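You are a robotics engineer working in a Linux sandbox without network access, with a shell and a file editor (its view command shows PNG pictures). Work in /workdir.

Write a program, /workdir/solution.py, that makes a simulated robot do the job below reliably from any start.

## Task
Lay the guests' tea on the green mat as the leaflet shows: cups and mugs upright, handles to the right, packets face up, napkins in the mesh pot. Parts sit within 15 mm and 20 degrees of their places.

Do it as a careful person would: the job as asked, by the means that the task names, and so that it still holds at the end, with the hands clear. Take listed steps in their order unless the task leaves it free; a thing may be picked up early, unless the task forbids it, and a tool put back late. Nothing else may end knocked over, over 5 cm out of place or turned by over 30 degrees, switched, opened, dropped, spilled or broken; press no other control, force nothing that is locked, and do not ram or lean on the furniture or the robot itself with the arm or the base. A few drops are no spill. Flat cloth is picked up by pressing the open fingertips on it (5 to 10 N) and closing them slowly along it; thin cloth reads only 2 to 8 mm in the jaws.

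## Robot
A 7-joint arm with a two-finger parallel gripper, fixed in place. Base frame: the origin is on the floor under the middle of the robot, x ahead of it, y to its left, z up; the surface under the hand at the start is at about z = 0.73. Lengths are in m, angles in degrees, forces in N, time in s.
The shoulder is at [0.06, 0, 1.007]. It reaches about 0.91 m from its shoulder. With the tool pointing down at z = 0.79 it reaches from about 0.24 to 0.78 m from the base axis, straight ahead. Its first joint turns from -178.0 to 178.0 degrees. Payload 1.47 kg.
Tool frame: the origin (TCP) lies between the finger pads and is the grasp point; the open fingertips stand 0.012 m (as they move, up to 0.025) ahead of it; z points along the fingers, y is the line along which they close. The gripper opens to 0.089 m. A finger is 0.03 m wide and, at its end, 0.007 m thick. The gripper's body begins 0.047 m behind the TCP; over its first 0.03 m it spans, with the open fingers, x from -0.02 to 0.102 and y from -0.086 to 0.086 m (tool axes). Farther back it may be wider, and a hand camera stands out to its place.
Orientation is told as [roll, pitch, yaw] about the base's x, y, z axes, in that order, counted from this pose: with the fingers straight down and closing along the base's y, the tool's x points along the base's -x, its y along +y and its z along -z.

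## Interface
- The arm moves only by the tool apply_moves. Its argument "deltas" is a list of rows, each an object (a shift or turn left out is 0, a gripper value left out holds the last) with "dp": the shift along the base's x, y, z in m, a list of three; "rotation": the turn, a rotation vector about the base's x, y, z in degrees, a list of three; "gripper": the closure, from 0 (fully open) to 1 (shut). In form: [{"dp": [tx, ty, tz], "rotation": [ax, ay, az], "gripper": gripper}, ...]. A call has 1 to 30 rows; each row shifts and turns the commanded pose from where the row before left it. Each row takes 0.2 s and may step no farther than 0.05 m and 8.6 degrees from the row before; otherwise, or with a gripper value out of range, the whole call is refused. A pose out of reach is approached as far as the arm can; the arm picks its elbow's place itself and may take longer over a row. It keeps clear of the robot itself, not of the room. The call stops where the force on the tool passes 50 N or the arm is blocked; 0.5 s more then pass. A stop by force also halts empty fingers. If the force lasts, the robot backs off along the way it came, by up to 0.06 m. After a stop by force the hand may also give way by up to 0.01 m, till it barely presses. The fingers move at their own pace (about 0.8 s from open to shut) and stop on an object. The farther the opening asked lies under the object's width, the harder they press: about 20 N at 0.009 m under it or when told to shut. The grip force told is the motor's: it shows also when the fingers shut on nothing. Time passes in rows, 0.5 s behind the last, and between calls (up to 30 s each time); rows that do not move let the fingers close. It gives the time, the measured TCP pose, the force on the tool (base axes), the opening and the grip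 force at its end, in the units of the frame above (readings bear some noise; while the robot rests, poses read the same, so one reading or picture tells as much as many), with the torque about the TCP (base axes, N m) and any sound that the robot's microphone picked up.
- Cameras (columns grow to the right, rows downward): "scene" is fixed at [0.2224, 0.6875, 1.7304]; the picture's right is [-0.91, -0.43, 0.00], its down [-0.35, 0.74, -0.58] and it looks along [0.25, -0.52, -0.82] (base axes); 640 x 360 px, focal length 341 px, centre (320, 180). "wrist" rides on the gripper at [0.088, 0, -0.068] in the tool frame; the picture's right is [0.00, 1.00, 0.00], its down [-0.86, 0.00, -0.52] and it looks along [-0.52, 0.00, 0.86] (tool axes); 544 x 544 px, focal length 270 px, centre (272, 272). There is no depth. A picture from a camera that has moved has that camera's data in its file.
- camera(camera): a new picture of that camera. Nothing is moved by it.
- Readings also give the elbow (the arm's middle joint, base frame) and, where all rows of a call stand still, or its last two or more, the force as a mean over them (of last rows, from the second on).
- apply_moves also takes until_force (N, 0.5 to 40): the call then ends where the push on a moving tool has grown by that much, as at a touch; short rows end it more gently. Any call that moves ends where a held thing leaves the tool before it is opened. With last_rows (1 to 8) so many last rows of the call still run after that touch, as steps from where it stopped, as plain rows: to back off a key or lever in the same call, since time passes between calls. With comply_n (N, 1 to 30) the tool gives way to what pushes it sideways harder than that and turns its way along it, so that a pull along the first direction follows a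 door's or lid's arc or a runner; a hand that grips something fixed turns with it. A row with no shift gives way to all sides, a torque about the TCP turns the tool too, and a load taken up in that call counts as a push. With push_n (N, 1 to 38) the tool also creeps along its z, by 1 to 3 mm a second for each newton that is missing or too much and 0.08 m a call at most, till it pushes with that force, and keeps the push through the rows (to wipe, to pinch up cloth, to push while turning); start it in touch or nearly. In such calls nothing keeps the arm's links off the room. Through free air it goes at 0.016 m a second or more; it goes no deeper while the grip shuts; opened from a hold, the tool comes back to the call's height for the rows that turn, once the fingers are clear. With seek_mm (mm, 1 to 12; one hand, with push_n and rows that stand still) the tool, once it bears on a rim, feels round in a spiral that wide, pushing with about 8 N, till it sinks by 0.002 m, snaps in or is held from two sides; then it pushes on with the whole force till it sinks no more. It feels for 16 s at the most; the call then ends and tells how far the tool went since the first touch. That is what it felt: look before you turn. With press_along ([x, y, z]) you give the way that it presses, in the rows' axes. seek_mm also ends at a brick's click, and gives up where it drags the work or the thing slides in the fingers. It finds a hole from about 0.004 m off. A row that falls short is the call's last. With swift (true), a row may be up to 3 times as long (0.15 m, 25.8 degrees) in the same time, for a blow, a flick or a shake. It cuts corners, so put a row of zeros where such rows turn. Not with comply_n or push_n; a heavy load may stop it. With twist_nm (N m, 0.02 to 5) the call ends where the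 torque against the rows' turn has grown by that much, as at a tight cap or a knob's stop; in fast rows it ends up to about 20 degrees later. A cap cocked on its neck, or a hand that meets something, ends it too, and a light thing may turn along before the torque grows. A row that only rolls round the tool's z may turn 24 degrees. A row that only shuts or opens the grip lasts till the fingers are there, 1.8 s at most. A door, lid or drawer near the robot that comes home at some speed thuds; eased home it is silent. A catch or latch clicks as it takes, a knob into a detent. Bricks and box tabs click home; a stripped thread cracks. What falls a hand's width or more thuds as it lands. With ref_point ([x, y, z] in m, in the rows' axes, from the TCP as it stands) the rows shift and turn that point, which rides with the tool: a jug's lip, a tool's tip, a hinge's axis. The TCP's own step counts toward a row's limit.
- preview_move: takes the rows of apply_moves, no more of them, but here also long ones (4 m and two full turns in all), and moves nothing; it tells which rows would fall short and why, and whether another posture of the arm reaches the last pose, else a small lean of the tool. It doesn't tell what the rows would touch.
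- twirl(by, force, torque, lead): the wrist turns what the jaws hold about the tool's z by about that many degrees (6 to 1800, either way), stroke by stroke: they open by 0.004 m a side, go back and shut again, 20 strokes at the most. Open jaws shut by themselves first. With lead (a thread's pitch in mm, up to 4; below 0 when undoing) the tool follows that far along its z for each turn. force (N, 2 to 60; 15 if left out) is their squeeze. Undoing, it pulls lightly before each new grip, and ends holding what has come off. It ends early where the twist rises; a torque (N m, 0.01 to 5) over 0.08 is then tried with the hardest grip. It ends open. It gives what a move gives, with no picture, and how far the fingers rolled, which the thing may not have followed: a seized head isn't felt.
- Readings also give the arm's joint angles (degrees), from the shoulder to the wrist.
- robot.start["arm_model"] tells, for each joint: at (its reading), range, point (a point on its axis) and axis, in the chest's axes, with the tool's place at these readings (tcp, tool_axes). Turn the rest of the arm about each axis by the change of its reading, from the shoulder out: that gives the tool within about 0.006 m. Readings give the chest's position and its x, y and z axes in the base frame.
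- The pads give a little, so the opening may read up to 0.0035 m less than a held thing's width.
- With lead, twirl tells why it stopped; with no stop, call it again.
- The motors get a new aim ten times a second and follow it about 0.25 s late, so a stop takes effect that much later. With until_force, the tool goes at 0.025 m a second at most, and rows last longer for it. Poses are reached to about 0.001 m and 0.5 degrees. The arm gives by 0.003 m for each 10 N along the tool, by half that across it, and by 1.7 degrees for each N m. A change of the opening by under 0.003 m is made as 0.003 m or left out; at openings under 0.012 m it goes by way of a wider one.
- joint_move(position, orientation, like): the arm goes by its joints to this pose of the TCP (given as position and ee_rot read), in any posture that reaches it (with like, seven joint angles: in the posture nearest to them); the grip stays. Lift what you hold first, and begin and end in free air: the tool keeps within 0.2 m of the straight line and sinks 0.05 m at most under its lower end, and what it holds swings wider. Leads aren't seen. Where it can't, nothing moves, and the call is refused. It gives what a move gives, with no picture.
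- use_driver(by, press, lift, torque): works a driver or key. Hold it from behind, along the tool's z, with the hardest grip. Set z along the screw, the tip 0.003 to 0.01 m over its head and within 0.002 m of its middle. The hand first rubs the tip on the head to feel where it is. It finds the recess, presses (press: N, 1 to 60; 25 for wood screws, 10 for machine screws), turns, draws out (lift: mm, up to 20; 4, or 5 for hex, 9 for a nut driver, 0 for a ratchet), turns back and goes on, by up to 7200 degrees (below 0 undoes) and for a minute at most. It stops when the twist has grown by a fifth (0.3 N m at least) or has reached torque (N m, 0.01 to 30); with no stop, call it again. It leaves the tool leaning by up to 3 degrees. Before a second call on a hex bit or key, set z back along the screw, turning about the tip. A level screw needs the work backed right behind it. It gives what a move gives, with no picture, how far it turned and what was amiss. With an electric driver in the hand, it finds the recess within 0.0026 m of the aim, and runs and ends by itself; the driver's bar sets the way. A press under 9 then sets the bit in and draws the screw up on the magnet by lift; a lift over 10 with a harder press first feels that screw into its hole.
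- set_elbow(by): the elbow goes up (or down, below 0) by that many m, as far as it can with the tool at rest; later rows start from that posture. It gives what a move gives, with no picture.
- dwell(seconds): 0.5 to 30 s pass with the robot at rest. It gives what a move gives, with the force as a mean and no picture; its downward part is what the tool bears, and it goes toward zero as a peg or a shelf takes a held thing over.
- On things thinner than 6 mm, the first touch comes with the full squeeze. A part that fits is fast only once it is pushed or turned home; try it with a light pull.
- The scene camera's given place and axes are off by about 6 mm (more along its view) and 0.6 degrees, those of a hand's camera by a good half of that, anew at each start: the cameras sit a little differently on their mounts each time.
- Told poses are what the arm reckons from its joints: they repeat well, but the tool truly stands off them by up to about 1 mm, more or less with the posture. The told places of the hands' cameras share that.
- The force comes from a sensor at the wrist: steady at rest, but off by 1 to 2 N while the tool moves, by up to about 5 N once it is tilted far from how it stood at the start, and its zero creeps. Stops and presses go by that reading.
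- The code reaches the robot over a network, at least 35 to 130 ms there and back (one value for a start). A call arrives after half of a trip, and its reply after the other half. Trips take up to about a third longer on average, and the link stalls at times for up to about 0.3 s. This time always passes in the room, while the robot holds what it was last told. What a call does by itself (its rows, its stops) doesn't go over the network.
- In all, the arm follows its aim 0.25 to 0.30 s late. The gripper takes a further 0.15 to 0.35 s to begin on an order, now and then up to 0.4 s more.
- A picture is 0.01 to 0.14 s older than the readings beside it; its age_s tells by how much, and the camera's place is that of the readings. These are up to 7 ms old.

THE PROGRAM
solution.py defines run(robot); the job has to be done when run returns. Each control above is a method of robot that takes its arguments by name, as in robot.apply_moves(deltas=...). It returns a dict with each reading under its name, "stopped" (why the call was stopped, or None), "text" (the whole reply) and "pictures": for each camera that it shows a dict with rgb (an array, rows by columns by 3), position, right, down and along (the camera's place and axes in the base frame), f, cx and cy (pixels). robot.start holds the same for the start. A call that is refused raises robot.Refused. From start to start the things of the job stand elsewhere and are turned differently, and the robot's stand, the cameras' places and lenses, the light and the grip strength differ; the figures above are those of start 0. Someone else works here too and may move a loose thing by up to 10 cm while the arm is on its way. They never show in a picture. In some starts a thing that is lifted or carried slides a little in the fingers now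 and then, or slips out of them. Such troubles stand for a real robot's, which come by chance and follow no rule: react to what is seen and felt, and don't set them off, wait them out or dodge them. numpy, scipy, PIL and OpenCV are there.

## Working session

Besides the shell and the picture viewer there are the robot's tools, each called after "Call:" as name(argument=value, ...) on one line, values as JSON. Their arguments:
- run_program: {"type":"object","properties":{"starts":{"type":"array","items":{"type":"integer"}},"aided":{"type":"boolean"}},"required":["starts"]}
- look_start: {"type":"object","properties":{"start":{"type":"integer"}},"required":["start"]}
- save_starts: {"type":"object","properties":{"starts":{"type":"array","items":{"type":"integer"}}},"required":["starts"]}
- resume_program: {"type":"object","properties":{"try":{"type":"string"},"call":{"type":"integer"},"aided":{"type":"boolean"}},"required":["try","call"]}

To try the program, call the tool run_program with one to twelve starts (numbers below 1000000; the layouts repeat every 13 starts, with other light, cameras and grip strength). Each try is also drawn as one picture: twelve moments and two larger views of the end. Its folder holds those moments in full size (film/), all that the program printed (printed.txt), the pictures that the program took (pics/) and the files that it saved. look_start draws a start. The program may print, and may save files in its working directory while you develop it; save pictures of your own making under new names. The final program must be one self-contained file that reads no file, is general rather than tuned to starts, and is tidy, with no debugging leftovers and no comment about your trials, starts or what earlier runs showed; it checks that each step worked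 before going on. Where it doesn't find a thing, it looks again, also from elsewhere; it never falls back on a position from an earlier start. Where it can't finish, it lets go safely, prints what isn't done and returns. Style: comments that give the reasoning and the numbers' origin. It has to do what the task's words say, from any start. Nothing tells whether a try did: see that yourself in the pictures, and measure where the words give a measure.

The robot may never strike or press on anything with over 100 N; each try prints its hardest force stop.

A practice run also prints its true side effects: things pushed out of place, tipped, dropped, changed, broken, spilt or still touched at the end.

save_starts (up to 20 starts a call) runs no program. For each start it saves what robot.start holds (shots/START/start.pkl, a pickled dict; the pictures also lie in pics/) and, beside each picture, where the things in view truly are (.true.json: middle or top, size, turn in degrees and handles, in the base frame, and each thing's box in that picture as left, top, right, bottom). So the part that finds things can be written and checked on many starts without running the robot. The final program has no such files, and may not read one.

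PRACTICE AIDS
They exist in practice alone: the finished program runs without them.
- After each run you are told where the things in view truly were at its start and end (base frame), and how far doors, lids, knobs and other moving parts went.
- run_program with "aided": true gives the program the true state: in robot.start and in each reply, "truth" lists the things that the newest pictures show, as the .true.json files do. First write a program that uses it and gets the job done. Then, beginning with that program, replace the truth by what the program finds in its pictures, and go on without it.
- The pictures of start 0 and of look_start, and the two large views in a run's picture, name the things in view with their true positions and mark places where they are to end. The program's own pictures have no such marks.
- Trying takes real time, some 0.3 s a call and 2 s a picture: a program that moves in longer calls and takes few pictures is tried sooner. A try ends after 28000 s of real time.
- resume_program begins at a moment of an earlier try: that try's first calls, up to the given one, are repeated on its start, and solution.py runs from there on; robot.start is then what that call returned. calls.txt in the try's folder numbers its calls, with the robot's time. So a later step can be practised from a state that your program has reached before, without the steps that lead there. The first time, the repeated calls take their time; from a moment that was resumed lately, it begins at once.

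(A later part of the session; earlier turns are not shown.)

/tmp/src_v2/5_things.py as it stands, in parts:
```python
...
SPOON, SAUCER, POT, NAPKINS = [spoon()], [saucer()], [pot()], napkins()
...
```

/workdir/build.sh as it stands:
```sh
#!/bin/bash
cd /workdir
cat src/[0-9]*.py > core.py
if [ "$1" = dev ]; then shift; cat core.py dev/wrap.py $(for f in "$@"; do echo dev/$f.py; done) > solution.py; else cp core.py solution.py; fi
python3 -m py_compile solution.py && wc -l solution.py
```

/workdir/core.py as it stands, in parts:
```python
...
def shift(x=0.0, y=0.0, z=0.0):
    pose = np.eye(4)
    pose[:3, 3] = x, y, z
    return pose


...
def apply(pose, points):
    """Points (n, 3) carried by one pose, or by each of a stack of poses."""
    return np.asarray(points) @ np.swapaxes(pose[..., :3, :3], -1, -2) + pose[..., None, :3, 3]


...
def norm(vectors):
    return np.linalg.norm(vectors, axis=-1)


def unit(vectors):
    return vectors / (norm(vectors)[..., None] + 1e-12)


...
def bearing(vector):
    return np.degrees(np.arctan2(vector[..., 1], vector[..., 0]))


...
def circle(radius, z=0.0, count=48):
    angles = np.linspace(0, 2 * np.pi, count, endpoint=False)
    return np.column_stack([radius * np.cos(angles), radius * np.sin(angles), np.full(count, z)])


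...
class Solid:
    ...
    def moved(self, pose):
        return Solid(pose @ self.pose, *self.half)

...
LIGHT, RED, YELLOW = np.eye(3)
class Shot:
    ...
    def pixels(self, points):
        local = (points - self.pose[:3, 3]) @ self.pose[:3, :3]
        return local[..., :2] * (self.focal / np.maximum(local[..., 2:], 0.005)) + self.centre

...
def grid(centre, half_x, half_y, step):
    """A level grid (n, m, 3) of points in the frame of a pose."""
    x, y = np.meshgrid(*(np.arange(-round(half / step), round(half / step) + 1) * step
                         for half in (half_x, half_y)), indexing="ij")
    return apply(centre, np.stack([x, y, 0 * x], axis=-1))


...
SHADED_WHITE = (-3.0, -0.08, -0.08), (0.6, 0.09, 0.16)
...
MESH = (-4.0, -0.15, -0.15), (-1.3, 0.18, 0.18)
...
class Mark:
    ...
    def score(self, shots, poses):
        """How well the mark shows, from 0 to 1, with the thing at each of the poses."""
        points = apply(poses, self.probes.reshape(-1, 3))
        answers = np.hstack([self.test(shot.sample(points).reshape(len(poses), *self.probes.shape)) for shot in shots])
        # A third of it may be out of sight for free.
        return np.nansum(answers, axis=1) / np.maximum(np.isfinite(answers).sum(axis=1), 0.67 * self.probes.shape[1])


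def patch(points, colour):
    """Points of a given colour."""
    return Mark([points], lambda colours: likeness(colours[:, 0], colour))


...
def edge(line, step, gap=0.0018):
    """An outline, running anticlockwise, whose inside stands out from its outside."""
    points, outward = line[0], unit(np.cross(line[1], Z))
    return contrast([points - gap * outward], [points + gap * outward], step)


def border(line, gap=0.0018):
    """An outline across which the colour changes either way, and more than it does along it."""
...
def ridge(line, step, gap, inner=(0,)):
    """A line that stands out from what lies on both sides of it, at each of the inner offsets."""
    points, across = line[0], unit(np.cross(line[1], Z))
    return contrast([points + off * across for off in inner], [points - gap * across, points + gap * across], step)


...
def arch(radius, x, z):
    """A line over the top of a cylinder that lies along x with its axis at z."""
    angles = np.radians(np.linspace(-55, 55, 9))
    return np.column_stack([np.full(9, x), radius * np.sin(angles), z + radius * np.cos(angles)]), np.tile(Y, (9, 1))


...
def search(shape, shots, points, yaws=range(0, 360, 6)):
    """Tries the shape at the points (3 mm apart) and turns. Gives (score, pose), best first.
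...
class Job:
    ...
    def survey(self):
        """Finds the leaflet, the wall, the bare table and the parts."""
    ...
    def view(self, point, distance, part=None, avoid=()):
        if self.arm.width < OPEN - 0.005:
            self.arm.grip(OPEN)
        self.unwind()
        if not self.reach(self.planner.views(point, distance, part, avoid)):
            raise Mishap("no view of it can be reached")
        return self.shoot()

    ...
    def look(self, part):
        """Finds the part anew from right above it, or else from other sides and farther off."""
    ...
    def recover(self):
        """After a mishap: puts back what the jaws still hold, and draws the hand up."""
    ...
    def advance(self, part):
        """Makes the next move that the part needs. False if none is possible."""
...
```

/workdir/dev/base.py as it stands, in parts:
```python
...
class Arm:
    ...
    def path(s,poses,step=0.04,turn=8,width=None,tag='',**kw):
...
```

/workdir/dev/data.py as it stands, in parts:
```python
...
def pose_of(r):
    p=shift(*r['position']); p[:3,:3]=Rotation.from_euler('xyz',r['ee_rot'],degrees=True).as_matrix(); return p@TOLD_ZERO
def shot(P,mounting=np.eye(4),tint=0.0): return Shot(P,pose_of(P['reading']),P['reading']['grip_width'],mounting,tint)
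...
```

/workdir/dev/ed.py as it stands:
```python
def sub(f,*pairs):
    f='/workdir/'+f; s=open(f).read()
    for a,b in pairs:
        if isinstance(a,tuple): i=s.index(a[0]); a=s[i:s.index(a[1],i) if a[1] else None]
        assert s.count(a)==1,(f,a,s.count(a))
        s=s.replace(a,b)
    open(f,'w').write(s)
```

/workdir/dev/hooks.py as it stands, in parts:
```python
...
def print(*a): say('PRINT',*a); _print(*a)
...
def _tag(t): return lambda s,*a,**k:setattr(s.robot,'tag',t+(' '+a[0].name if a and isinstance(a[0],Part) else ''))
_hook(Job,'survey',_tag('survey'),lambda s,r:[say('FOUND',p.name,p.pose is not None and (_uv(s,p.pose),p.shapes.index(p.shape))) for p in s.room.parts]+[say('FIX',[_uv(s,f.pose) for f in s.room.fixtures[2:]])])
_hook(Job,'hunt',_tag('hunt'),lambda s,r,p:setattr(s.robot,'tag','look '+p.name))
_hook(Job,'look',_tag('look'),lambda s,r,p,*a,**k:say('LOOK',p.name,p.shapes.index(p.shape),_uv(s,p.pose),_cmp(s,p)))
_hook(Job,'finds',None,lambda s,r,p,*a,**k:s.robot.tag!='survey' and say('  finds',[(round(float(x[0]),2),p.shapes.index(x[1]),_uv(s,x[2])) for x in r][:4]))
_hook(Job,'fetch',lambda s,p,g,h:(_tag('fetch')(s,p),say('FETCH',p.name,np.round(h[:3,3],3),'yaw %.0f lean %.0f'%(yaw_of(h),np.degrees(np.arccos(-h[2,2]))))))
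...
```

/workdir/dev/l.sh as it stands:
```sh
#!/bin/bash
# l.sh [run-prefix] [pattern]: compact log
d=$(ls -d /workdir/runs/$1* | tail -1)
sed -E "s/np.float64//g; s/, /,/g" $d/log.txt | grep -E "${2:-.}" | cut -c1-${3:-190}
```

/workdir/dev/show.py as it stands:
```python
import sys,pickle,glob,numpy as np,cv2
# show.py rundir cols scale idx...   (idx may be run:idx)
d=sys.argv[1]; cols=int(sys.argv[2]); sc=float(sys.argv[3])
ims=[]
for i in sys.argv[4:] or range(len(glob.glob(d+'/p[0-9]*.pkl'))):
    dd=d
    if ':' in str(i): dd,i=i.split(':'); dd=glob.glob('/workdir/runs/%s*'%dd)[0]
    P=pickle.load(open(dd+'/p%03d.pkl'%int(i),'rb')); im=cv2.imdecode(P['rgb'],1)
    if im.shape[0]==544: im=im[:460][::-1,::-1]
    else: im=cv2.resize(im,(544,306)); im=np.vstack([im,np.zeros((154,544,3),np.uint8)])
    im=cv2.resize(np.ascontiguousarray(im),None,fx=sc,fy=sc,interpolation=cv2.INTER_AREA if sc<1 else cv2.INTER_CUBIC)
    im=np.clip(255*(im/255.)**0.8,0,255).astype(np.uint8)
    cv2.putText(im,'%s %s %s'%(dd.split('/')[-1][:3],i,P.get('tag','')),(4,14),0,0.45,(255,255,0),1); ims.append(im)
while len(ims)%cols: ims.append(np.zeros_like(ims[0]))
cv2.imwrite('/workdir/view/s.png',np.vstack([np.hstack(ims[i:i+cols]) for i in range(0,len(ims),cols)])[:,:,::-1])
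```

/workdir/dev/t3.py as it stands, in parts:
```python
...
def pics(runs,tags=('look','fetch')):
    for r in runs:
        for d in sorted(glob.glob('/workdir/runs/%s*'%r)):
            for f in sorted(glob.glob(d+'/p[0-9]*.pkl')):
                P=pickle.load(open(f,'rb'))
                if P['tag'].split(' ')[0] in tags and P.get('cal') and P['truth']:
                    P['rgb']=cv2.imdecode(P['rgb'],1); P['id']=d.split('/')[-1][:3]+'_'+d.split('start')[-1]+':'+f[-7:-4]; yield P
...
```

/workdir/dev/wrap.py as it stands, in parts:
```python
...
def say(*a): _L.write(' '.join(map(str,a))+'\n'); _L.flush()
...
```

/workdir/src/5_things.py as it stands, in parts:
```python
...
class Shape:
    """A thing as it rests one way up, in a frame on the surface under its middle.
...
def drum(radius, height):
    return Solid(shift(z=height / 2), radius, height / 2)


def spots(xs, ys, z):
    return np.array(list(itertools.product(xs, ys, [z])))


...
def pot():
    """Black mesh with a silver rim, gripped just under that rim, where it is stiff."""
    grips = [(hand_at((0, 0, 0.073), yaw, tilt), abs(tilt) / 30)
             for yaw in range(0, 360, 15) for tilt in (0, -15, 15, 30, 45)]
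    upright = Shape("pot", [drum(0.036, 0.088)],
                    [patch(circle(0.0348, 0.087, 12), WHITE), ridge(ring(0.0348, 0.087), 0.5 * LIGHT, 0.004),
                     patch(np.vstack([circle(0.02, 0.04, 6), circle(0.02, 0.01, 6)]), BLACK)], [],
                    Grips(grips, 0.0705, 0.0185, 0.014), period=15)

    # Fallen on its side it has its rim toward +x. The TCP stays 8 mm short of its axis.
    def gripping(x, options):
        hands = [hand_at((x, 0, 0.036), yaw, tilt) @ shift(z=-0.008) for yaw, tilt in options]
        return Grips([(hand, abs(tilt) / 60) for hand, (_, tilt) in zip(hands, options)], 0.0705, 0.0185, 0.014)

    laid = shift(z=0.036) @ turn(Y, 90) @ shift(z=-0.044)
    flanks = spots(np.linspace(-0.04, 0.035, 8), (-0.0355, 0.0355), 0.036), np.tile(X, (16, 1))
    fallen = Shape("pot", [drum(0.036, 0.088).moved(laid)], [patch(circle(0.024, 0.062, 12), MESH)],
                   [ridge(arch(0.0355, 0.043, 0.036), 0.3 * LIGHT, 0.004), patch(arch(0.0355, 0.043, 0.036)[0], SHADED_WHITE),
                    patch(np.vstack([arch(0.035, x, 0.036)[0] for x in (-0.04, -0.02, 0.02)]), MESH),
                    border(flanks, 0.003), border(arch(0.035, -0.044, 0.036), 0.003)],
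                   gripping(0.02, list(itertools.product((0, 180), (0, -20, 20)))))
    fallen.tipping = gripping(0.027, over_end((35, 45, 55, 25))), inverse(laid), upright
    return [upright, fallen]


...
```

```bash
cd /workdir; cat > dev/t12.py <<'E'
# fallen pot: true and false finds
import sys; sys.path.insert(0,'/workdir/dev')
from t3 import *
np.set_printoptions(precision=2,suppress=True,linewidth=200)
F=[]; n=0
for P in pics(sys.argv[1:],('look','hunt','final')):
    if P['cal'][0] is None: continue
    n+=1
    mat,mo,ti=P['cal']; s=shot(P,mo,ti)
    T=[t for t in P['truth'] if t['name']=='small mesh pot']
    fallen=[t for t in T if 60<t['tilt']<120]
    if not fallen and (n%4 or 'pot' not in P['tag'] and n%12): continue
    eye=s.pose[:3,3]; c=eye+s.pose[:3,2]*0; c=s.pose[:3,3]+(hand:=pose_of(P['reading']))[:3,2]*0
    pts=grid(shift(*eye[:2],mat[2,3]-.004),.25,.25,.003).reshape(-1,3); pts=pts[unit(eye-pts)[:,2]>.6]
    for sc,q in search(POT[1],[s],pts)[:2]:
        d=min([norm(np.array(t['centre'][:2])-q[:2,3]) for t in fallen]+[9])
        if d<.03 or sc>.45:
            t=min(P['truth'],key=lambda x:norm(np.array(x['centre'][:2])-q[:2,3]))
            print(P['id'],P['tag'],round(sc,2),'TRUE' if d<.03 else 'false',t['name'],t['tilt'],t['yaw'],round(bearing(q[:,0])),(1e3*(q[:2,3]-t['centre'][:2])).round(),[round(float(m.score([s],q[None])[0]),2) for m in POT[1].round_marks+POT[1].marks])
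    if fallen: print('   fallen in',P['id'],P['tag'],s.pixels(np.array([fallen[0]['centre']]))[0].round(), round(norm(eye-fallen[0]['centre']),2))
E
export OMP_NUM_THREADS=1; (python3 dev/t12.py 017_start28 > /tmp/a.txt 2>&1 &  python3 dev/t12.py 017_start3 > /tmp/b.txt 2>&1; wait); head -60 /tmp/a.txt; head -30 /tmp/b.txt
```

```text
017_28:026 look mug 0.55 false banded saucer 0 168.0 -60 [-59. 183.] [0.67, 0.26, 0.67, 0.71, 0.66, 0.45]
017_28:026 look mug 0.48 false banded saucer 0 168.0 -89 [-39.  20.] [0.42, 0.27, 0.71, 0.54, 0.44, 0.55]
017_28:046 look cup 0.64 false banded cup 0 -88.0 -90 [-143.  -76.] [0.75, 0.27, 0.98, 0.69, 0.87, 0.53]
017_28:046 look cup 0.64 false banded saucer 0 137.0 128 [-143.  -99.] [1.0, 0.3, 1.0, 0.94, 0.32, 0.67]
017_28:066 look pot 0.94 TRUE small mesh pot 90 179.0 -91 [-1. -0.] [0.99, 0.77, 1.0, 0.93, 0.94, 1.0]
017_28:066 look pot 0.66 TRUE small mesh pot 90 179.0 -20 [ 5. 21.] [1.0, 0.21, 1.0, 0.62, 0.64, 0.91]
   fallen in 017_28:066 look pot [341. 145.] 0.27
017_28:067 look pot 0.94 TRUE small mesh pot 90 179.0 -89 [ 0. -0.] [1.0, 0.69, 0.99, 1.0, 0.93, 1.0]
017_28:067 look pot 0.82 TRUE small mesh pot 90 179.0 -84 [10. -0.] [0.83, 0.64, 0.88, 0.9, 0.69, 1.0]
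   fallen in 017_28:067 look pot [317. 164.] 0.4
017_28:068 look pot 0.9 TRUE small mesh pot 90 179.0 -96 [-3. -2.] [1.0, 0.68, 0.99, 0.98, 0.76, 0.98]
017_28:068 look pot 0.79 TRUE small mesh pot 90 179.0 -101 [-21.   3.] [1.0, 0.51, 0.76, 0.9, 0.73, 0.89]
   fallen in 017_28:068 look pot [325. 162.] 0.34
017_28:069 look pot 0.98 TRUE small mesh pot 90 179.0 -92 [-1.  0.] [1.0, 0.87, 1.0, 0.99, 0.98, 1.0]
017_28:069 look pot 0.95 TRUE small mesh pot 90 179.0 -91 [-0.  0.] [0.98, 0.77, 1.0, 1.0, 0.93, 1.0]
   fallen in 017_28:069 look pot [324. 221.] 0.36
017_28:070 look pot 0.9 TRUE small mesh pot 90 179.0 -93 [-6. -1.] [0.94, 0.7, 1.0, 0.97, 0.78, 1.0]
017_28:070 look pot 0.78 TRUE small mesh pot 90 179.0 -96 [-29.  -0.] [0.79, 0.59, 0.99, 0.74, 0.79, 0.78]
   fallen in 017_28:070 look pot [318. 186.] 0.45
017_28:071 hunt pot 0.95 TRUE small mesh pot 90 179.0 -87 [ 1. -1.] [1.0, 0.75, 1.0, 1.0, 0.93, 1.0]
017_28:071 hunt pot 0.85 TRUE small mesh pot 90 179.0 -84 [12. -0.] [0.95, 0.59, 0.89, 0.94, 0.73, 1.0]
   fallen in 017_28:071 hunt pot [308. 193.] 0.3
017_28:072 hunt pot 0.71 false cup tray 0 -90.0 -43 [-181.  -15.] [1.0, 0.18, 1.0, 1.0, 0.78, 0.84]
017_28:072 hunt pot 0.71 false cup tray 0 -90.0 102 [-165.  -66.] [1.0, 0.2, 1.0, 0.99, 0.65, 0.92]
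   fallen in 017_28:072 hunt pot [511.  87.] 0.39
017_28:073 hunt pot 0.48 false tea setting leaflet 0 -91.0 -179 [ 31. 146.] [0.43, 0.28, 1.0, 0.27, 0.38, 0.83]
017_28:073 hunt pot 0.46 false small mesh pot 90 179.0 -27 [17. 26.] [0.37, 0.16, 1.0, 0.5, 0.4, 0.71]
   fallen in 017_28:073 hunt pot [389. 355.] 0.34
017_28:074 hunt pot 0.69 TRUE small mesh pot 90 179.0 81 [  1. -26.] [0.75, 0.35, 1.0, 0.51, 0.72, 1.0]
017_28:074 hunt pot 0.66 TRUE small mesh pot 90 179.0 -24 [18. -8.] [1.0, 0.23, 0.89, 0.92, 0.41, 0.93]
   fallen in 017_28:074 hunt pot [ 52. 222.] 0.39
017_28:075 hunt pot 0.7 false brass spoon 0 0.0 -88 [-205.  -52.] [0.99, 0.32, 1.0, 0.81, 0.55, 0.75]
017_28:075 hunt pot 0.67 false brass spoon 0 0.0 -108 [-186.  -65.] [0.99, 0.33, 1.0, 0.98, 0.36, 0.69]
   fallen in 017_28:075 hunt pot [ 381. -210.] 0.43
   fallen in 017_28:076 hunt pot [489. 463.] 0.45
Traceback (most recent call last):
  File "/workdir/dev/t12.py", line 19, in <module>
    print(P['id'],P['tag'],round(sc,2),'TRUE' if d<.03 else 'false',t['name'],t['tilt'],t['yaw'],round(bearing(q[:,0])),(1e3*(q[:2,3]-t['centre'][:2])).round(),[round(float(m.score([s],q[None])[0]),2) for m in POT[1].round_marks+POT[1].marks])
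                                                                              ~^^^^^^^^
KeyError: 'tilt'
017_31:047 look saucer 0.77 false banded saucer 0 -111.0 -84 [-120.  -47.] [0.92, 0.45, 0.99, 0.95, 0.77, 0.65]
017_31:047 look saucer 0.75 false banded saucer 0 -111.0 -83 [-137.  -30.] [0.98, 0.43, 0.84, 1.0, 0.54, 0.86]
017_31:066 look spoon 0.78 false brass spoon 0 0.0 81 [-139.  -89.] [0.92, 0.33, 1.0, 0.99, 0.71, 0.99]
017_31:066 look spoon 0.73 false banded saucer 0 -133.0 61 [-152.   14.] [1.0, 0.28, 0.93, 1.0, 0.64, 0.84]
017_31:072 look pot 0.7 false small mesh pot 0 -178.0 -80 [3. 7.] [1.0, 0.52, 0.56, 0.61, 0.74, 0.86]
017_31:072 look pot 0.66 false small mesh pot 0 -178.0 86 [ -6. -12.] [1.0, 0.32, 0.78, 0.52, 0.7, 0.83]
017_32:012 look purple packet 0.81 false purple snack packet 0 -85.0 178 [ 16. -83.] [1.0, 0.32, 0.92, 1.0, 0.87, 0.99]
017_32:012 look purple packet 0.8 false purple snack packet 0 -85.0 167 [ -45. -132.] [1.0, 0.51, 1.0, 1.0, 0.61, 0.8]
017_32:032 look mug 0.74 false banded cup 180 178.0 95 [ -90. -107.] [1.0, 0.28, 0.81, 1.0, 0.7, 0.94]
017_32:032 look mug 0.72 false banded mug 0 79.0 -81 [-152.  -85.] [0.99, 0.27, 0.99, 0.99, 0.5, 0.95]
017_32:051 look spoon 0.62 false tea setting leaflet 0 -89.0 171 [-13. 111.] [0.7, 0.8, 1.0, 0.6, 0.59, 0.26]
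017_32:051 look spoon 0.61 false tea setting leaflet 0 -89.0 -161 [  8. 118.] [0.97, 0.33, 1.0, 0.96, 0.44, 0.35]
017_32:064 look spoon 0.64 false brass spoon 0 -126.0 15 [ -19. -129.] [0.81, 0.26, 1.0, 0.84, 0.48, 0.74]
017_32:064 look spoon 0.57 false tea setting leaflet 0 -89.0 -2 [ 23. 144.] [0.89, 0.22, 1.0, 0.74, 0.44, 0.48]
017_32:080 look pot 0.81 false small mesh pot 0 -171.0 10 [-127. -233.] [0.83, 0.64, 1.0, 0.97, 0.53, 0.99]
017_32:080 look pot 0.79 false small mesh pot 0 -171.0 176 [  38. -116.] [1.0, 0.33, 1.0, 0.79, 0.92, 0.93]
017_34:034 look mug 0.77 false banded cup 180 171.0 14 [-137. -103.] [1.0, 0.33, 1.0, 1.0, 0.77, 0.73]
017_34:034 look mug 0.72 false banded mug 0 -48.0 -4 [-145.  -71.] [1.0, 0.31, 1.0, 1.0, 0.44, 0.94]
017_34:054 look cup 0.75 false banded saucer 0 133.0 -92 [-140.   59.] [1.0, 0.27, 1.0, 0.95, 0.73, 0.87]
017_34:054 look cup 0.69 false banded saucer 0 133.0 -84 [-176.   34.] [0.97, 0.43, 1.0, 0.91, 0.41, 0.62]
017_34:067 look pot 0.75 false brass spoon 0 0.0 -96 [-136.    8.] [0.99, 0.23, 0.92, 0.95, 0.83, 0.97]
017_34:067 look pot 0.73 false brass spoon 0 0.0 -96 [-133.  -19.] [0.98, 0.23, 0.86, 0.99, 0.93, 0.77]
017_34:073 final 0.75 false brass spoon 0 0.0 95 [-132.   -5.] [0.97, 0.36, 1.0, 0.97, 0.94, 0.52]
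017_34:073 final 0.75 false banded saucer 0 -64.0 -71 [-137.   73.] [1.0, 0.52, 1.0, 1.0, 0.54, 0.57]
017_36:027 look mug 0.69 false banded cup 180 180.0 79 [-120.  -61.] [0.98, 0.33, 1.0, 0.96, 0.58, 0.53]
017_36:027 look mug 0.68 false banded cup 180 180.0 119 [-96. -72.] [1.0, 0.17, 1.0, 0.96, 0.62, 0.82]
017_36:047 look cup 0.76 false banded cup 104 175.0 -87 [-119.   15.] [1.0, 0.48, 1.0, 0.72, 0.79, 0.63]
017_36:047 look cup 0.68 false banded saucer 0 -51.0 96 [-109.    9.] [1.0, 0.4, 1.0, 0.89, 0.63, 0.41]
017_36:066 look pot 0.72 false small mesh pot 0 -178.0 -174 [ 7. -6.] [1.0, 0.52, 0.56, 0.59, 0.75, 0.98]
017_36:066 look pot 0.7 false small mesh pot 0 -178.0 83 [-7. -7.] [1.0, 0.5, 0.56, 0.59, 0.68, 0.97]
```

```bash
cd /workdir; python3 dev/show.py runs/017_start28 3 0.9 66 69 71 017_start32:12 017_start32:80 017_start31:66
```

```text
(no output)
```

View /workdir/view/s.png

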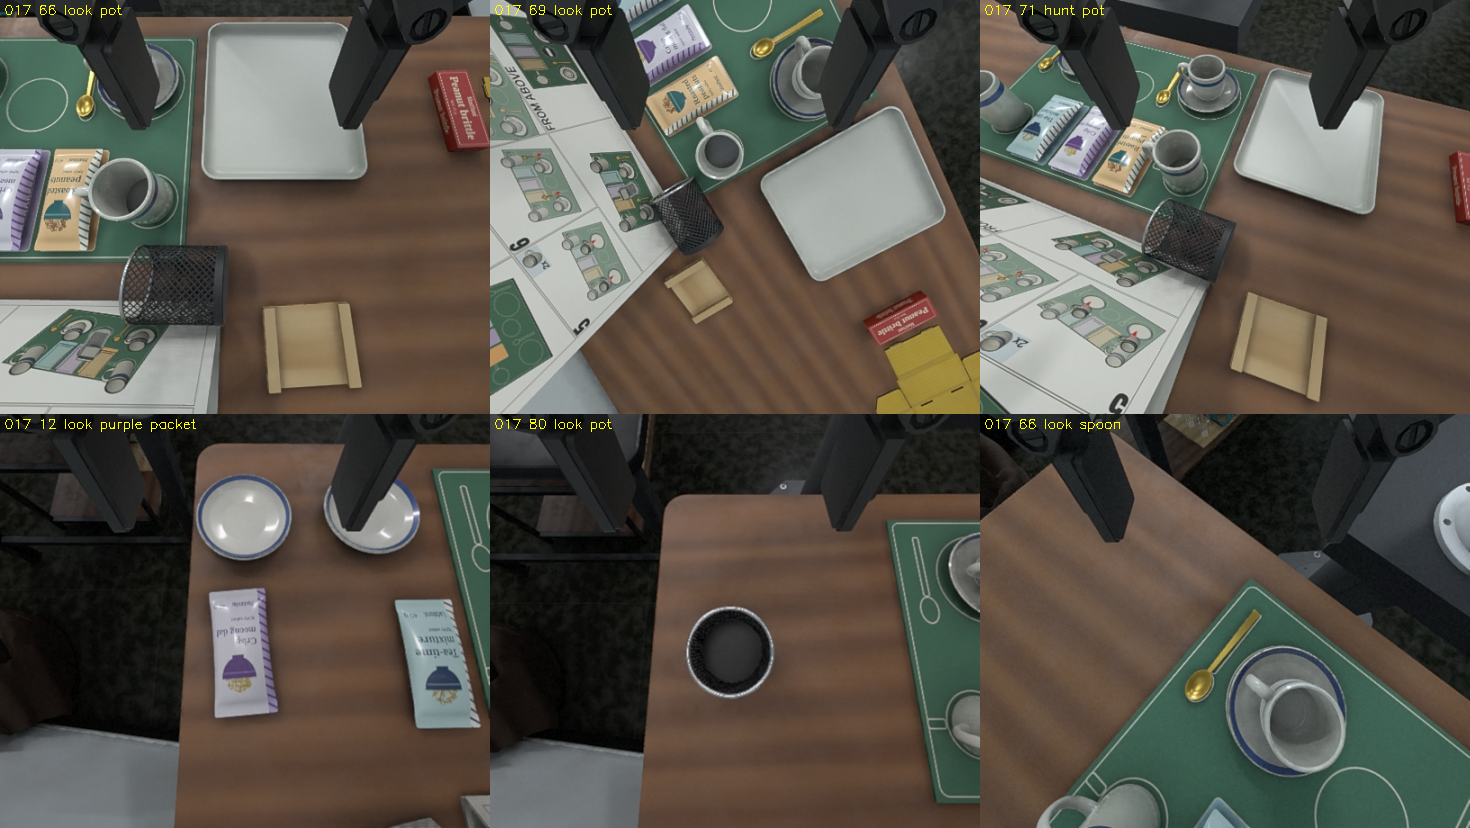

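```bash
cd /workdir; cat dev/ed.py; python3 - <<'E'
import sys; sys.path.insert(0,'dev')
from ed import sub
sub('src/5_things.py',(("""    flanks = spots(np.linspace(-0.04, 0.035, 8), (-0.0355""","""    fallen.tipping = gripping(0.027"""),"""    flanks, rim = spots(np.linspace(-0.04, 0.035, 8), (-0.0355, 0.0355), 0.036), arch(0.0355, 0.043, 0.036)
    fallen = Shape("pot", [drum(0.036, 0.088).moved(laid)], [patch(circle(0.024, 0.062, 12), MESH)],
                   [ridge(rim, 0.3 * LIGHT, 0.004), patch(rim[0], SHADED_WHITE),
                    patch(np.vstack([arch(0.035, x, 0.036)[0] for x in (-0.04, -0.02, 0.02)]), MESH),
                    edge((flanks, -np.sign(flanks[:, 1:2]) * X), -0.25 * LIGHT, 0.003),
                    border(arch(0.035, -0.044, 0.036), 0.003)],
                   gripping(0.02, list(itertools.product((0, 180), (0, -20, 20)))), trust=0.8)
"""))
E
sed -n '/def pot/,/return \[upright, fallen\]/p' src/5_things.py | tail -14; ./build.sh; sed -i "s/t\['tilt'\],t\['yaw'\]/t.get('tilt'),t.get('yaw')/; s/sc>.45/sc>.6/" dev/t12.py; sed -i "/fallen in/d" dev/t12.py; export OMP_NUM_THREADS=1; (python3 dev/t12.py 017_start28 > /tmp/a.txt 2>&1 &  python3 dev/t12.py 017_start3 > /tmp/b.txt 2>&1; wait); head -30 /tmp/a.txt; head -30 /tmp/b.txt
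```

```text
def sub(f,*pairs):
    f='/workdir/'+f; s=open(f).read()
    for a,b in pairs:
        if isinstance(a,tuple): i=s.index(a[0]); a=s[i:s.index(a[1],i) if a[1] else None]
        assert s.count(a)==1,(f,a,s.count(a))
        s=s.replace(a,b)
    open(f,'w').write(s)
    def gripping(x, options):
        hands = [hand_at((x, 0, 0.036), yaw, tilt) @ shift(z=-0.008) for yaw, tilt in options]
        return Grips([(hand, abs(tilt) / 60) for hand, (_, tilt) in zip(hands, options)], 0.0705, 0.0185, 0.014)

    laid = shift(z=0.036) @ turn(Y, 90) @ shift(z=-0.044)
    flanks, rim = spots(np.linspace(-0.04, 0.035, 8), (-0.0355, 0.0355), 0.036), arch(0.0355, 0.043, 0.036)
    fallen = Shape("pot", [drum(0.036, 0.088).moved(laid)], [patch(circle(0.024, 0.062, 12), MESH)],
                   [ridge(rim, 0.3 * LIGHT, 0.004), patch(rim[0], SHADED_WHITE),
                    patch(np.vstack([arch(0.035, x, 0.036)[0] for x in (-0.04, -0.02, 0.02)]), MESH),
                    edge((flanks, -np.sign(flanks[:, 1:2]) * X), -0.25 * LIGHT, 0.003),
                    border(arch(0.035, -0.044, 0.036), 0.003)],
                   gripping(0.02, list(itertools.product((0, 180), (0, -20, 20)))), trust=0.8)
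    fallen.tipping = gripping(0.027, over_end((35, 45, 55, 25))), inverse(laid), upright
    return [upright, fallen]
1949 solution.py
017_28:046 look cup 0.64 false banded cup 0 -88.0 -88 [-140.  -46.] [0.85, 0.31, 0.7, 0.78, 0.74, 0.56]
017_28:046 look cup 0.61 false banded saucer 0 137.0 134 [-146.  -96.] [1.0, 0.27, 1.0, 0.92, 0.26, 0.75]
017_28:066 look pot 0.93 TRUE small mesh pot 90 179.0 -90 [-1. -0.] [0.97, 0.78, 1.0, 0.91, 0.87, 1.0]
017_28:066 look pot 0.63 TRUE small mesh pot 90 179.0 -15 [ 2. 18.] [1.0, 0.2, 1.0, 0.74, 0.44, 0.86]
017_28:067 look pot 0.91 TRUE small mesh pot 90 179.0 -88 [-0.  0.] [1.0, 0.68, 1.0, 1.0, 0.8, 1.0]
017_28:067 look pot 0.7 TRUE small mesh pot 90 179.0 -98 [-13.   0.] [0.96, 0.6, 0.67, 0.85, 0.33, 0.99]
017_28:068 look pot 0.85 TRUE small mesh pot 90 179.0 -91 [-3. -1.] [1.0, 0.7, 0.98, 1.0, 0.52, 1.0]
017_28:068 look pot 0.74 TRUE small mesh pot 90 179.0 -111 [-22.   2.] [1.0, 0.66, 0.72, 0.89, 0.47, 0.77]
017_28:069 look pot 0.94 TRUE small mesh pot 90 179.0 -93 [-1.  0.] [1.0, 0.86, 1.0, 0.99, 0.74, 1.0]
017_28:069 look pot 0.78 TRUE small mesh pot 90 179.0 -86 [-18.   0.] [1.0, 0.75, 0.89, 0.79, 0.46, 0.83]
017_28:070 look pot 0.86 TRUE small mesh pot 90 179.0 -93 [-6. -1.] [0.94, 0.71, 1.0, 0.96, 0.57, 1.0]
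017_28:070 look pot 0.74 false small mesh pot 90 179.0 -95 [-30.  -0.] [0.81, 0.6, 0.97, 0.74, 0.55, 0.77]
017_28:071 hunt pot 0.94 TRUE small mesh pot 90 179.0 -89 [-1. -0.] [0.98, 0.77, 1.0, 0.99, 0.84, 1.0]
017_28:071 hunt pot 0.81 TRUE small mesh pot 90 179.0 -83 [11.  0.] [1.0, 0.59, 0.89, 0.97, 0.52, 1.0]
017_28:072 hunt pot 0.7 false cup tray 0 -90.0 -54 [-172.  -68.] [1.0, 0.47, 1.0, 0.98, 0.31, 0.72]
017_28:072 hunt pot 0.69 false cup tray 0 -90.0 86 [-174.  -41.] [1.0, 0.21, 1.0, 1.0, 0.51, 0.9]
017_28:074 hunt pot 0.69 TRUE small mesh pot 90 179.0 60 [  3. -21.] [0.97, 0.39, 1.0, 0.53, 0.48, 0.99]
017_28:074 hunt pot 0.67 TRUE small mesh pot 90 179.0 -24 [18. -7.] [1.0, 0.32, 0.89, 0.83, 0.43, 0.83]
017_28:075 hunt pot 0.65 false banded cup 0 -88.0 96 [-144.   -0.] [1.0, 0.21, 1.0, 0.86, 0.84, 0.43]
017_28:075 hunt pot 0.62 false brass spoon 0 0.0 86 [-139.   32.] [0.91, 0.21, 0.84, 0.84, 0.79, 0.48]
017_28:077 hunt pot 0.66 false yellow mailer right wall top None None 40 [-205.   48.] [1.0, 0.23, 1.0, 0.96, 0.5, 0.65]
017_28:077 hunt pot 0.63 false yellow mailer right wall top None None 107 [-178.   17.] [1.0, 0.22, 0.97, 0.98, 0.33, 0.86]
017_28:078 hunt pot 0.63 false napkin bundle 90 32.0 129 [-180. -169.] [0.92, 0.3, 0.67, 0.86, 0.39, 0.88]
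017_28:078 hunt pot 0.63 false napkin bundle 90 32.0 -31 [-224. -168.] [0.97, 0.3, 0.98, 0.86, 0.27, 0.81]
017_28:079 hunt pot 0.79 false brass spoon 0 1.0 2 [ -65. -379.] [0.98, 0.57, 0.99, 1.0, 0.43, 0.95]
017_28:079 hunt pot 0.74 false brass spoon 0 1.0 5 [ -12. -346.] [0.93, 0.31, 0.83, 0.95, 0.69, 0.97]
017_28:080 hunt pot 0.73 false napkin bundle 90 32.0 175 [-116. -196.] [1.0, 0.35, 0.95, 0.91, 0.83, 0.58]
017_28:080 hunt pot 0.68 false napkin bundle 90 32.0 0 [-132. -205.] [1.0, 0.23, 1.0, 1.0, 0.39, 0.97]
017_28:081 hunt pot 0.73 false napkin bundle 90 32.0 -164 [-253. -306.] [0.99, 0.4, 1.0, 0.96, 0.55, 0.64]
017_28:081 hunt pot 0.72 false napkin bundle 90 32.0 -176 [-198. -210.] [1.0, 0.27, 1.0, 1.0, 0.64, 0.72]
017_31:047 look saucer 0.72 false banded saucer 0 -111.0 -81 [-124.  -47.] [1.0, 0.39, 1.0, 0.92, 0.54, 0.67]
017_31:047 look saucer 0.72 false banded saucer 0 -111.0 84 [-179.  -57.] [1.0, 0.43, 1.0, 1.0, 0.37, 0.8]
017_31:066 look spoon 0.74 false brass spoon 0 0.0 81 [-138.  -90.] [0.92, 0.31, 0.98, 0.99, 0.56, 0.95]
017_31:066 look spoon 0.72 false brass spoon 0 0.0 -91 [-139.   10.] [0.87, 0.29, 0.97, 0.98, 0.81, 0.66]
017_31:072 look pot 0.65 false small mesh pot 0 -178.0 -80 [0. 8.] [1.0, 0.4, 0.67, 0.58, 0.52, 0.87]
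017_31:072 look pot 0.63 false small mesh pot 0 -178.0 -40 [-12.   6.] [0.98, 0.29, 0.89, 0.5, 0.64, 0.7]
017_32:012 look purple packet 0.75 false purple snack packet 0 -85.0 178 [ 16. -83.] [1.0, 0.3, 0.95, 1.0, 0.57, 1.0]
017_32:012 look purple packet 0.73 false banded saucer 0 101.0 -56 [ 61. -97.] [1.0, 0.28, 1.0, 0.95, 0.57, 0.94]
017_32:032 look mug 0.73 false banded cup 180 178.0 8 [-75. -46.] [0.97, 0.57, 1.0, 0.91, 0.34, 0.8]
017_32:032 look mug 0.7 false banded mug 0 79.0 -84 [-154.  -84.] [0.98, 0.24, 1.0, 1.0, 0.52, 0.88]
017_32:080 look pot 0.77 false small mesh pot 0 -171.0 -178 [ -45. -113.] [0.87, 0.5, 0.94, 1.0, 0.67, 0.69]
017_32:080 look pot 0.75 false small mesh pot 0 -171.0 176 [  38. -116.] [1.0, 0.33, 1.0, 0.8, 0.64, 0.94]
017_34:034 look mug 0.69 false banded mug 0 -48.0 -3 [-142.  -79.] [0.84, 0.27, 0.98, 1.0, 0.53, 0.81]
017_34:034 look mug 0.68 false banded cup 180 171.0 14 [-137. -104.] [1.0, 0.33, 1.0, 1.0, 0.38, 0.73]
017_34:054 look cup 0.73 false banded saucer 0 133.0 -92 [-140.   59.] [1.0, 0.27, 1.0, 0.95, 0.65, 0.87]
017_34:054 look cup 0.67 false banded cup 0 -88.0 96 [-182.  -43.] [0.96, 0.34, 1.0, 0.93, 0.5, 0.54]
017_34:067 look pot 0.68 false small mesh pot 0 104.0 -154 [ 9. -3.] [1.0, 0.61, 0.65, 0.59, 0.59, 0.67]
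017_34:067 look pot 0.67 false brass spoon 0 0.0 -96 [-136.    8.] [0.99, 0.23, 0.92, 0.95, 0.43, 0.97]
017_34:073 final 0.75 false banded saucer 0 -64.0 -68 [-145.   71.] [1.0, 0.58, 1.0, 0.99, 0.39, 0.71]
017_34:073 final 0.64 false brass spoon 0 0.0 95 [-132.   -5.] [0.97, 0.36, 1.0, 0.96, 0.35, 0.51]
017_36:027 look mug 0.7 false banded cup 180 180.0 84 [-102.  -61.] [0.94, 0.32, 0.82, 1.0, 0.52, 0.8]
017_36:027 look mug 0.65 false banded cup 180 180.0 -125 [-118.  -35.] [1.0, 0.25, 1.0, 0.85, 0.44, 0.74]
017_36:047 look cup 0.63 false banded saucer 0 -51.0 88 [-131.   10.] [0.87, 0.41, 0.66, 0.77, 0.75, 0.43]
017_36:047 look cup 0.63 false banded saucer 0 -51.0 -84 [-132.  -63.] [1.0, 0.18, 0.93, 0.83, 0.94, 0.42]
017_36:066 look pot 0.66 false small mesh pot 0 -178.0 -179 [7. 5.] [1.0, 0.49, 0.56, 0.59, 0.48, 0.93]
017_36:066 look pot 0.65 false small mesh pot 0 -178.0 80 [ -4. -13.] [0.92, 0.28, 0.89, 0.47, 0.64, 0.99]
017_38:040 look saucer 0.68 false banded saucer 0 101.0 -56 [-147.  -37.] [0.92, 0.4, 0.86, 0.94, 0.47, 0.64]
017_38:040 look saucer 0.68 false banded saucer 0 101.0 -85 [-142.  -56.] [0.99, 0.3, 0.97, 0.85, 0.54, 0.66]
017_38:059 look spoon 0.7 false brass spoon 0 0.0 -84 [-137.  -57.] [1.0, 0.22, 1.0, 0.99, 0.61, 0.79]
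017_38:059 look spoon 0.63 false brass spoon 0 0.0 95 [-135.  -32.] [1.0, 0.16, 1.0, 0.9, 0.73, 0.52]
```

```bash
cd /workdir; sed -i 's/(0, -20, 20)))), trust=0.8)/(0, -20, 20)))), trust=0.82)/' src/5_things.py
sed -i "s/p.shapes.index(p.shape)/_ix(p,p.shape)/g; s/p.shapes.index(x\[1\])/_ix(p,x[1])/g" dev/hooks.py; sed -i '2a def _ix(p,sh): return (p.shapes+[sh]).index(sh)' dev/hooks.py
cat > dev/e7.py <<'E'
def _work(s):
    s.survey()
    for part in [p for p in s.room.parts if p.name=='spoon']:
        for k in range(3):
            try:
                s.look(part)
                for d in (.15,.2):
                    s.robot.tag='close spoon'; s.view(apply(part.pose,[(.039,0,.005)])[0],d,part)
                part.shape=FACE_DOWN
                say('ADV',s.advance(part))
            except Mishap as m:
                s.recover()
    return []
Job.work=_work
E
./build.sh dev hooks e7
```

```text
2041 solution.py
```

Call:
run_program(starts=[13,16,17], aided=true)

```text
start 13: the program ran to its end; ended at 223 s after 113 calls; force stops 0; side effects: none; picture: runs/018_start13/film.png
truly, at the start (base frame, m): banded saucer middle [0.387, -0.179, 0.74], turned -131.0 degrees; banded cup middle [0.37, 0.491, 0.762], turned -168.0 degrees; banded mug middle [0.476, 0.503, 0.77], turned -168.0 degrees; brass spoon middle [0.465, 0.272, 0.737], turned 135.0 degrees; banded saucer middle [0.386, -0.351, 0.74], turned -64.0 degrees; banded cup middle [0.38, 0.399, 0.762], turned -177.0 degrees; banded mug middle [0.487, 0.411, 0.77], turned -177.0 degrees; brass spoon middle [0.66, 0.597, 0.733], turned 6.0 degrees; orange snack packet middle [0.544, -0.282, 0.741], turned -96.0 degrees; purple snack packet middle [0.594, -0.363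, 0.741], turned 91.0 degrees; blue snack packet middle [0.558, -0.186, 0.741], turned -82.0 degrees; small mesh pot middle [0.747, 0.397, 0.774], turned 27.0 degrees; napkin bundle middle [0.753, -0.231, 0.739], turned 0.0 degrees; green tea mat middle [0.477, 0.085, 0.732], turned -90.0 degrees
truly, at the end (base frame, m): banded saucer middle [0.387, -0.179, 0.74], turned -131.0 degrees; banded cup middle [0.37, 0.491, 0.762], turned -168.0 degrees; banded mug middle [0.476, 0.503, 0.77], turned -168.0 degrees; brass spoon middle [0.449, 0.258, 0.737], turned 99.0 degrees; banded saucer middle [0.386, -0.351, 0.74], turned -64.0 degrees; banded cup middle [0.38, 0.399, 0.762], turned -177.0 degrees; banded mug middle [0.487, 0.411, 0.77], turned -177.0 degrees; brass spoon middle [0.727, 0.547, 0.733], turned 6.0 degrees; orange snack packet middle [0.544, -0.282, 0.741], turned -96.0 degrees; purple snack packet middle [0.594, -0.363, 0.741], turned 91.0 degrees; blue snack packet middle [0.558, -0.186, 0.741], turned -82.0 degrees; small mesh pot middle [0.747, 0.397, 0.774], turned 27.0 degrees; spoon rest middle [0.611, 0.479, 0.735], turned -90.0 degrees; cup tray middle [0.433, 0.452, 0.738], turned -84.0 degrees; red brittle carton middle [0.445, 0.643, 0.738], turned 2.0 degrees; tea setting leaflet middle [0.77, 0.083, 0.863], turned -95.0 degrees

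start 16: the program ran to its end; ended at 247 s after 123 calls; force stops 0; side effects: none; picture: runs/018_start16/film.png
truly, at the start (base frame, m): banded saucer middle [0.345, -0.268, 0.74], turned -121.0 degrees; banded cup middle [0.32, 0.4, 0.762], turned -169.0 degrees; banded mug middle [0.427, 0.408, 0.77], turned -169.0 degrees; brass spoon middle [0.666, 0.346, 0.733], turned -115.0 degrees; banded saucer middle [0.314, -0.433, 0.74], turned 41.0 degrees; banded cup middle [0.327, 0.308, 0.762], turned -178.0 degrees; banded mug middle [0.434, 0.317, 0.77], turned -178.0 degrees; brass spoon middle [0.499, 0.116, 0.737], turned -126.0 degrees; orange snack packet middle [0.506, -0.366, 0.741], turned -88.0 degrees; purple snack packet middle [0.483, -0.451, 0.741], turned -84.0 degrees; blue snack packet middle [0.499, -0.289, 0.741], turned -89.0 degrees; small mesh pot middle [0.573, 0.278, 0.774], turned -176.0 degrees; napkin bundle middle [0.662, -0.337, 0.739], turned -26.0 degrees; green tea mat middle [0.427, -0.015, 0.732], turned -90.0 degrees; cup tray middle [0.381, 0.359, 0.738], turned -85.0 degrees; tea setting leaflet middle [0.702, 0.003, 0.863], turned -90.0 degrees
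truly, at the end (base frame, m): banded saucer middle [0.345, -0.268, 0.74], turned -121.0 degrees; banded cup middle [0.32, 0.4, 0.762], turned -169.0 degrees; banded mug middle [0.427, 0.408, 0.77], turned -169.0 degrees; brass spoon middle [0.677, 0.309, 0.733], turned -115.0 degrees; banded saucer middle [0.314, -0.433, 0.74], turned 41.0 degrees; banded cup middle [0.327, 0.308, 0.762], turned -178.0 degrees; banded mug middle [0.434, 0.317, 0.77], turned -178.0 degrees; brass spoon middle [0.477, 0.126, 0.737], turned -91.0 degrees; orange snack packet middle [0.506, -0.366, 0.741], turned -88.0 degrees; purple snack packet middle [0.483, -0.451, 0.741], turned -84.0 degrees; blue snack packet middle [0.499, -0.289, 0.741], turned -89.0 degrees; small mesh pot middle [0.573, 0.278, 0.774], turned -176.0 degrees; napkin bundle middle [0.662, -0.337, 0.739], turned -26.0 degrees; spoon rest middle [0.561, 0.379, 0.735], turned -90.0 degrees; cup tray middle [0.381, 0.359, 0.738], turned -85.0 degrees; tea setting leaflet middle [0.702, 0.003, 0.863], turned -90.0 degrees

start 17: the program ran to its end; ended at 322 s after 155 calls; force stops 0; side effects: none; picture: runs/018_start17/film.png
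truly, at the start (base frame, m): banded saucer middle [0.34, -0.147, 0.74], turned 180.0 degrees; banded cup middle [0.317, 0.515, 0.762], turned -172.0 degrees; banded mug middle [0.424, 0.518, 0.77], turned -172.0 degrees; brass spoon middle [0.475, 0.236, 0.737], turned -160.0 degrees; banded saucer middle [0.346, -0.291, 0.74], turned -128.0 degrees; banded cup middle [0.32, 0.423, 0.762], turned 179.0 degrees; banded mug middle [0.427, 0.426, 0.77], turned 179.0 degrees; brass spoon middle [0.397, 0.307, 0.737], turned 178.0 degrees; orange snack packet middle [0.507, -0.209, 0.741], turned -92.0 degrees; purple snack packet middle [0.522, -0.315, 0.741], turned -90.0 degrees; blue snack packet middle [0.504, -0.123, 0.741], turned -89.0 degrees; small mesh pot middle [0.766, 0.422, 0.774], turned 92.0 degrees; napkin bundle middle [0.722, -0.177, 0.739], turned 27.0 degrees; green tea mat middle [0.427, 0.135, 0.732], turned -90.0 degrees; tea setting leaflet middle [0.719, 0.125, 0.863], turned -93.0 degrees
truly, at the end (base frame, m): banded saucer middle [0.34, -0.147, 0.74], turned 180.0 degrees; banded cup middle [0.317, 0.515, 0.762], turned -172.0 degrees; banded mug middle [0.424, 0.518, 0.77], turned -172.0 degrees; brass spoon middle [0.476, 0.234, 0.737], turned -163.0 degrees; banded saucer middle [0.346, -0.291, 0.74], turned -128.0 degrees; banded cup middle [0.32, 0.423, 0.762], turned 179.0 degrees; banded mug middle [0.427, 0.426, 0.77], turned 179.0 degrees; brass spoon middle [0.394, 0.29, 0.737], turned 154.0 degrees; orange snack packet middle [0.507, -0.209, 0.741], turned -92.0 degrees; small mesh pot middle [0.766, 0.422, 0.774], turned 92.0 degrees; napkin bundle middle [0.722, -0.177, 0.739], turned 27.0 degrees; green tea mat middle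 [0.427, 0.135, 0.732], turned -90.0 degrees; cup tray middle [0.376, 0.471, 0.738], turned -88.0 degrees; spoon rest middle [0.561, 0.529, 0.735], turned -90.0 degrees; tea setting leaflet middle [0.719, 0.125, 0.863], turned -93.0 degrees
```

```bash
cd /workdir; for s in 13 16 17; do echo == $s; dev/l.sh 018_start$s 'LOOK|FETCH|DELIVER|PRINT|DRAW|NOT THERE|ADV|Error|close' 130; done
```

```text
== 13
NOT THERE mug
NOT THERE cup
LOOK spoon 0 (-0.010 0.187 0.000 134) ERR [ 0.9 -0.2] dyaw -1 tilt 0 foot 0.734
  #42 pic 10 close spoon
  #44 pic 11 close spoon
  #47 pic 12 close spoon
DRAW spoon True
ADV True
NOT THERE mug
NOT THERE cup
NOT THERE mug
NOT THERE cup
LOOK spoon 0 (-0.015 0.183 0.000 129) ERR [ 0.2 -0.3] dyaw -1 tilt 0 foot 0.734
  #59 pic 15 close spoon
  #61 pic 16 close spoon
  #64 pic 17 close spoon
DRAW spoon True
ADV True
NOT THERE mug
NOT THERE cup
NOT THERE mug
NOT THERE cup
LOOK spoon 0 (-0.027 0.175 0.000 102) ERR [0.7 1.3] dyaw -1 tilt 0 foot 0.734
  #76 pic 20 close spoon
  #78 pic 21 close spoon
  #81 pic 22 close spoon
DRAW spoon True
ADV True
NOT THERE mug
LOOK spoon 0 (0.186 0.511 -0.004 6) ERR [ 1.4 -0.9] dyaw 0 tilt 0 foot 0.730
  #94 pic 24 close spoon
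  #96 pic 25 close spoon
DRAW spoon False
ADV False
NOT THERE mug
LOOK spoon 0 (0.185 0.511 -0.004 7) ERR [ 0.9 -0.7] dyaw 1 tilt 0 foot 0.730
  #100 pic 27 close spoon
  #102 pic 28 close spoon
DRAW spoon False
ADV False
LOOK spoon 0 (0.252 0.461 -0.004 7) ERR [ 0.8 -0.1] dyaw 1 tilt 0 foot 0.730
  #110 pic 31 close spoon
  #113 pic 32 close spoon
DRAW spoon False
ADV False
== 16
NOT THERE pot
LOOK spoon 0 (0.074 0.132 0.000 -126) ERR [0.2 0.3] dyaw 0 tilt 0 foot 0.734
  #43 pic 10 close spoon
  #45 pic 11 close spoon
  #48 pic 12 close spoon
DRAW spoon True
ADV True
NOT THERE mug
NOT THERE pot
NOT THERE mug
NOT THERE pot
LOOK spoon 0 (0.064 0.137 0.000 -110) ERR [-0.5 -0.4] dyaw 0 tilt 0 foot 0.734
  #60 pic 15 close spoon
  #62 pic 16 close spoon
  #65 pic 17 close spoon
DRAW spoon True
ADV True
NOT THERE mug
NOT THERE pot
NOT THERE mug
NOT THERE pot
LOOK spoon 0 (0.054 0.140 0.000 -96) ERR [-0.9 -1. ] dyaw 0 tilt 0 foot 0.734
  #77 pic 20 close spoon
  #79 pic 21 close spoon
  #82 pic 22 close spoon
DRAW spoon True
ADV True
LOOK spoon 0 (0.242 0.358 -0.004 -116) ERR [-0.2 -1.8] dyaw -0 tilt 0 foot 0.730
  #93 pic 24 close spoon
  #95 pic 25 close spoon
  #100 pic 26 close spoon
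DRAW spoon True
ADV True
LOOK spoon 0 (0.252 0.321 -0.004 -116) ERR [-0.8 -1.8] dyaw -0 tilt 0 foot 0.730
  #112 pic 28 close spoon
  #115 pic 29 close spoon
DRAW spoon False
ADV False
LOOK spoon 0 (0.252 0.321 -0.004 -116) ERR [-0.5 -1.7] dyaw -0 tilt 0 foot 0.730
  #120 pic 31 close spoon
  #123 pic 32 close spoon
DRAW spoon False
ADV False
== 17
NOT THERE mug
LOOK spoon 0 (0.047 0.100 0.000 -160) ERR [-1.4 -0.7] dyaw 0 tilt 0 foot 0.734
  #44 pic 10 close spoon
  #46 pic 11 close spoon
  #55 pic 12 close spoon
DRAW spoon True
ADV True
NOT THERE mug
NOT THERE mug
LOOK spoon 0 (0.045 0.105 0.000 -154) ERR [-1.7 -0.6] dyaw -0 tilt 0 foot 0.734
  #73 pic 15 close spoon
  #75 pic 16 close spoon
  #83 pic 17 close spoon
DRAW spoon True
ADV True
NOT THERE mug
NOT THERE spoon
NOT THERE mug
LOOK spoon 0 (0.046 0.103 0.000 -157) ERR [-1.5 -0.2] dyaw -1 tilt 0 foot 0.734
  #95 pic 20 close spoon
  #97 pic 21 close spoon
  #100 pic 22 close spoon
DRAW spoon True
ADV True
NOT THERE mug
NOT THERE cup
NOT THERE spoon
LOOK spoon 0 (-0.030 0.172 0.000 178) ERR [-1.2  0.1] dyaw 0 tilt 0 foot 0.734
  #110 pic 24 close spoon
  #112 pic 25 close spoon
  #115 pic 26 close spoon
DRAW spoon True
ADV True
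NOT THERE mug
NOT THERE cup
NOT THERE spoon
NOT THERE mug
NOT THERE cup
NOT THERE spoon
LOOK spoon 0 (-0.031 0.166 0.000 168) ERR [-1.1  0.6] dyaw -0 tilt 0 foot 0.734
  #127 pic 29 close spoon
  #129 pic 30 close spoon
  #132 pic 31 close spoon
DRAW spoon True
ADV True
NOT THERE mug
NOT THERE cup
NOT THERE spoon
NOT THERE mug
NOT THERE cup
NOT THERE spoon
LOOK spoon 0 (-0.032 0.161 0.000 160) ERR [-0.9  0.3] dyaw 0 tilt 0 foot 0.734
  #144 pic 34 close spoon
  #146 pic 35 close spoon
  #149 pic 36 close spoon
DRAW spoon True
ADV True
```

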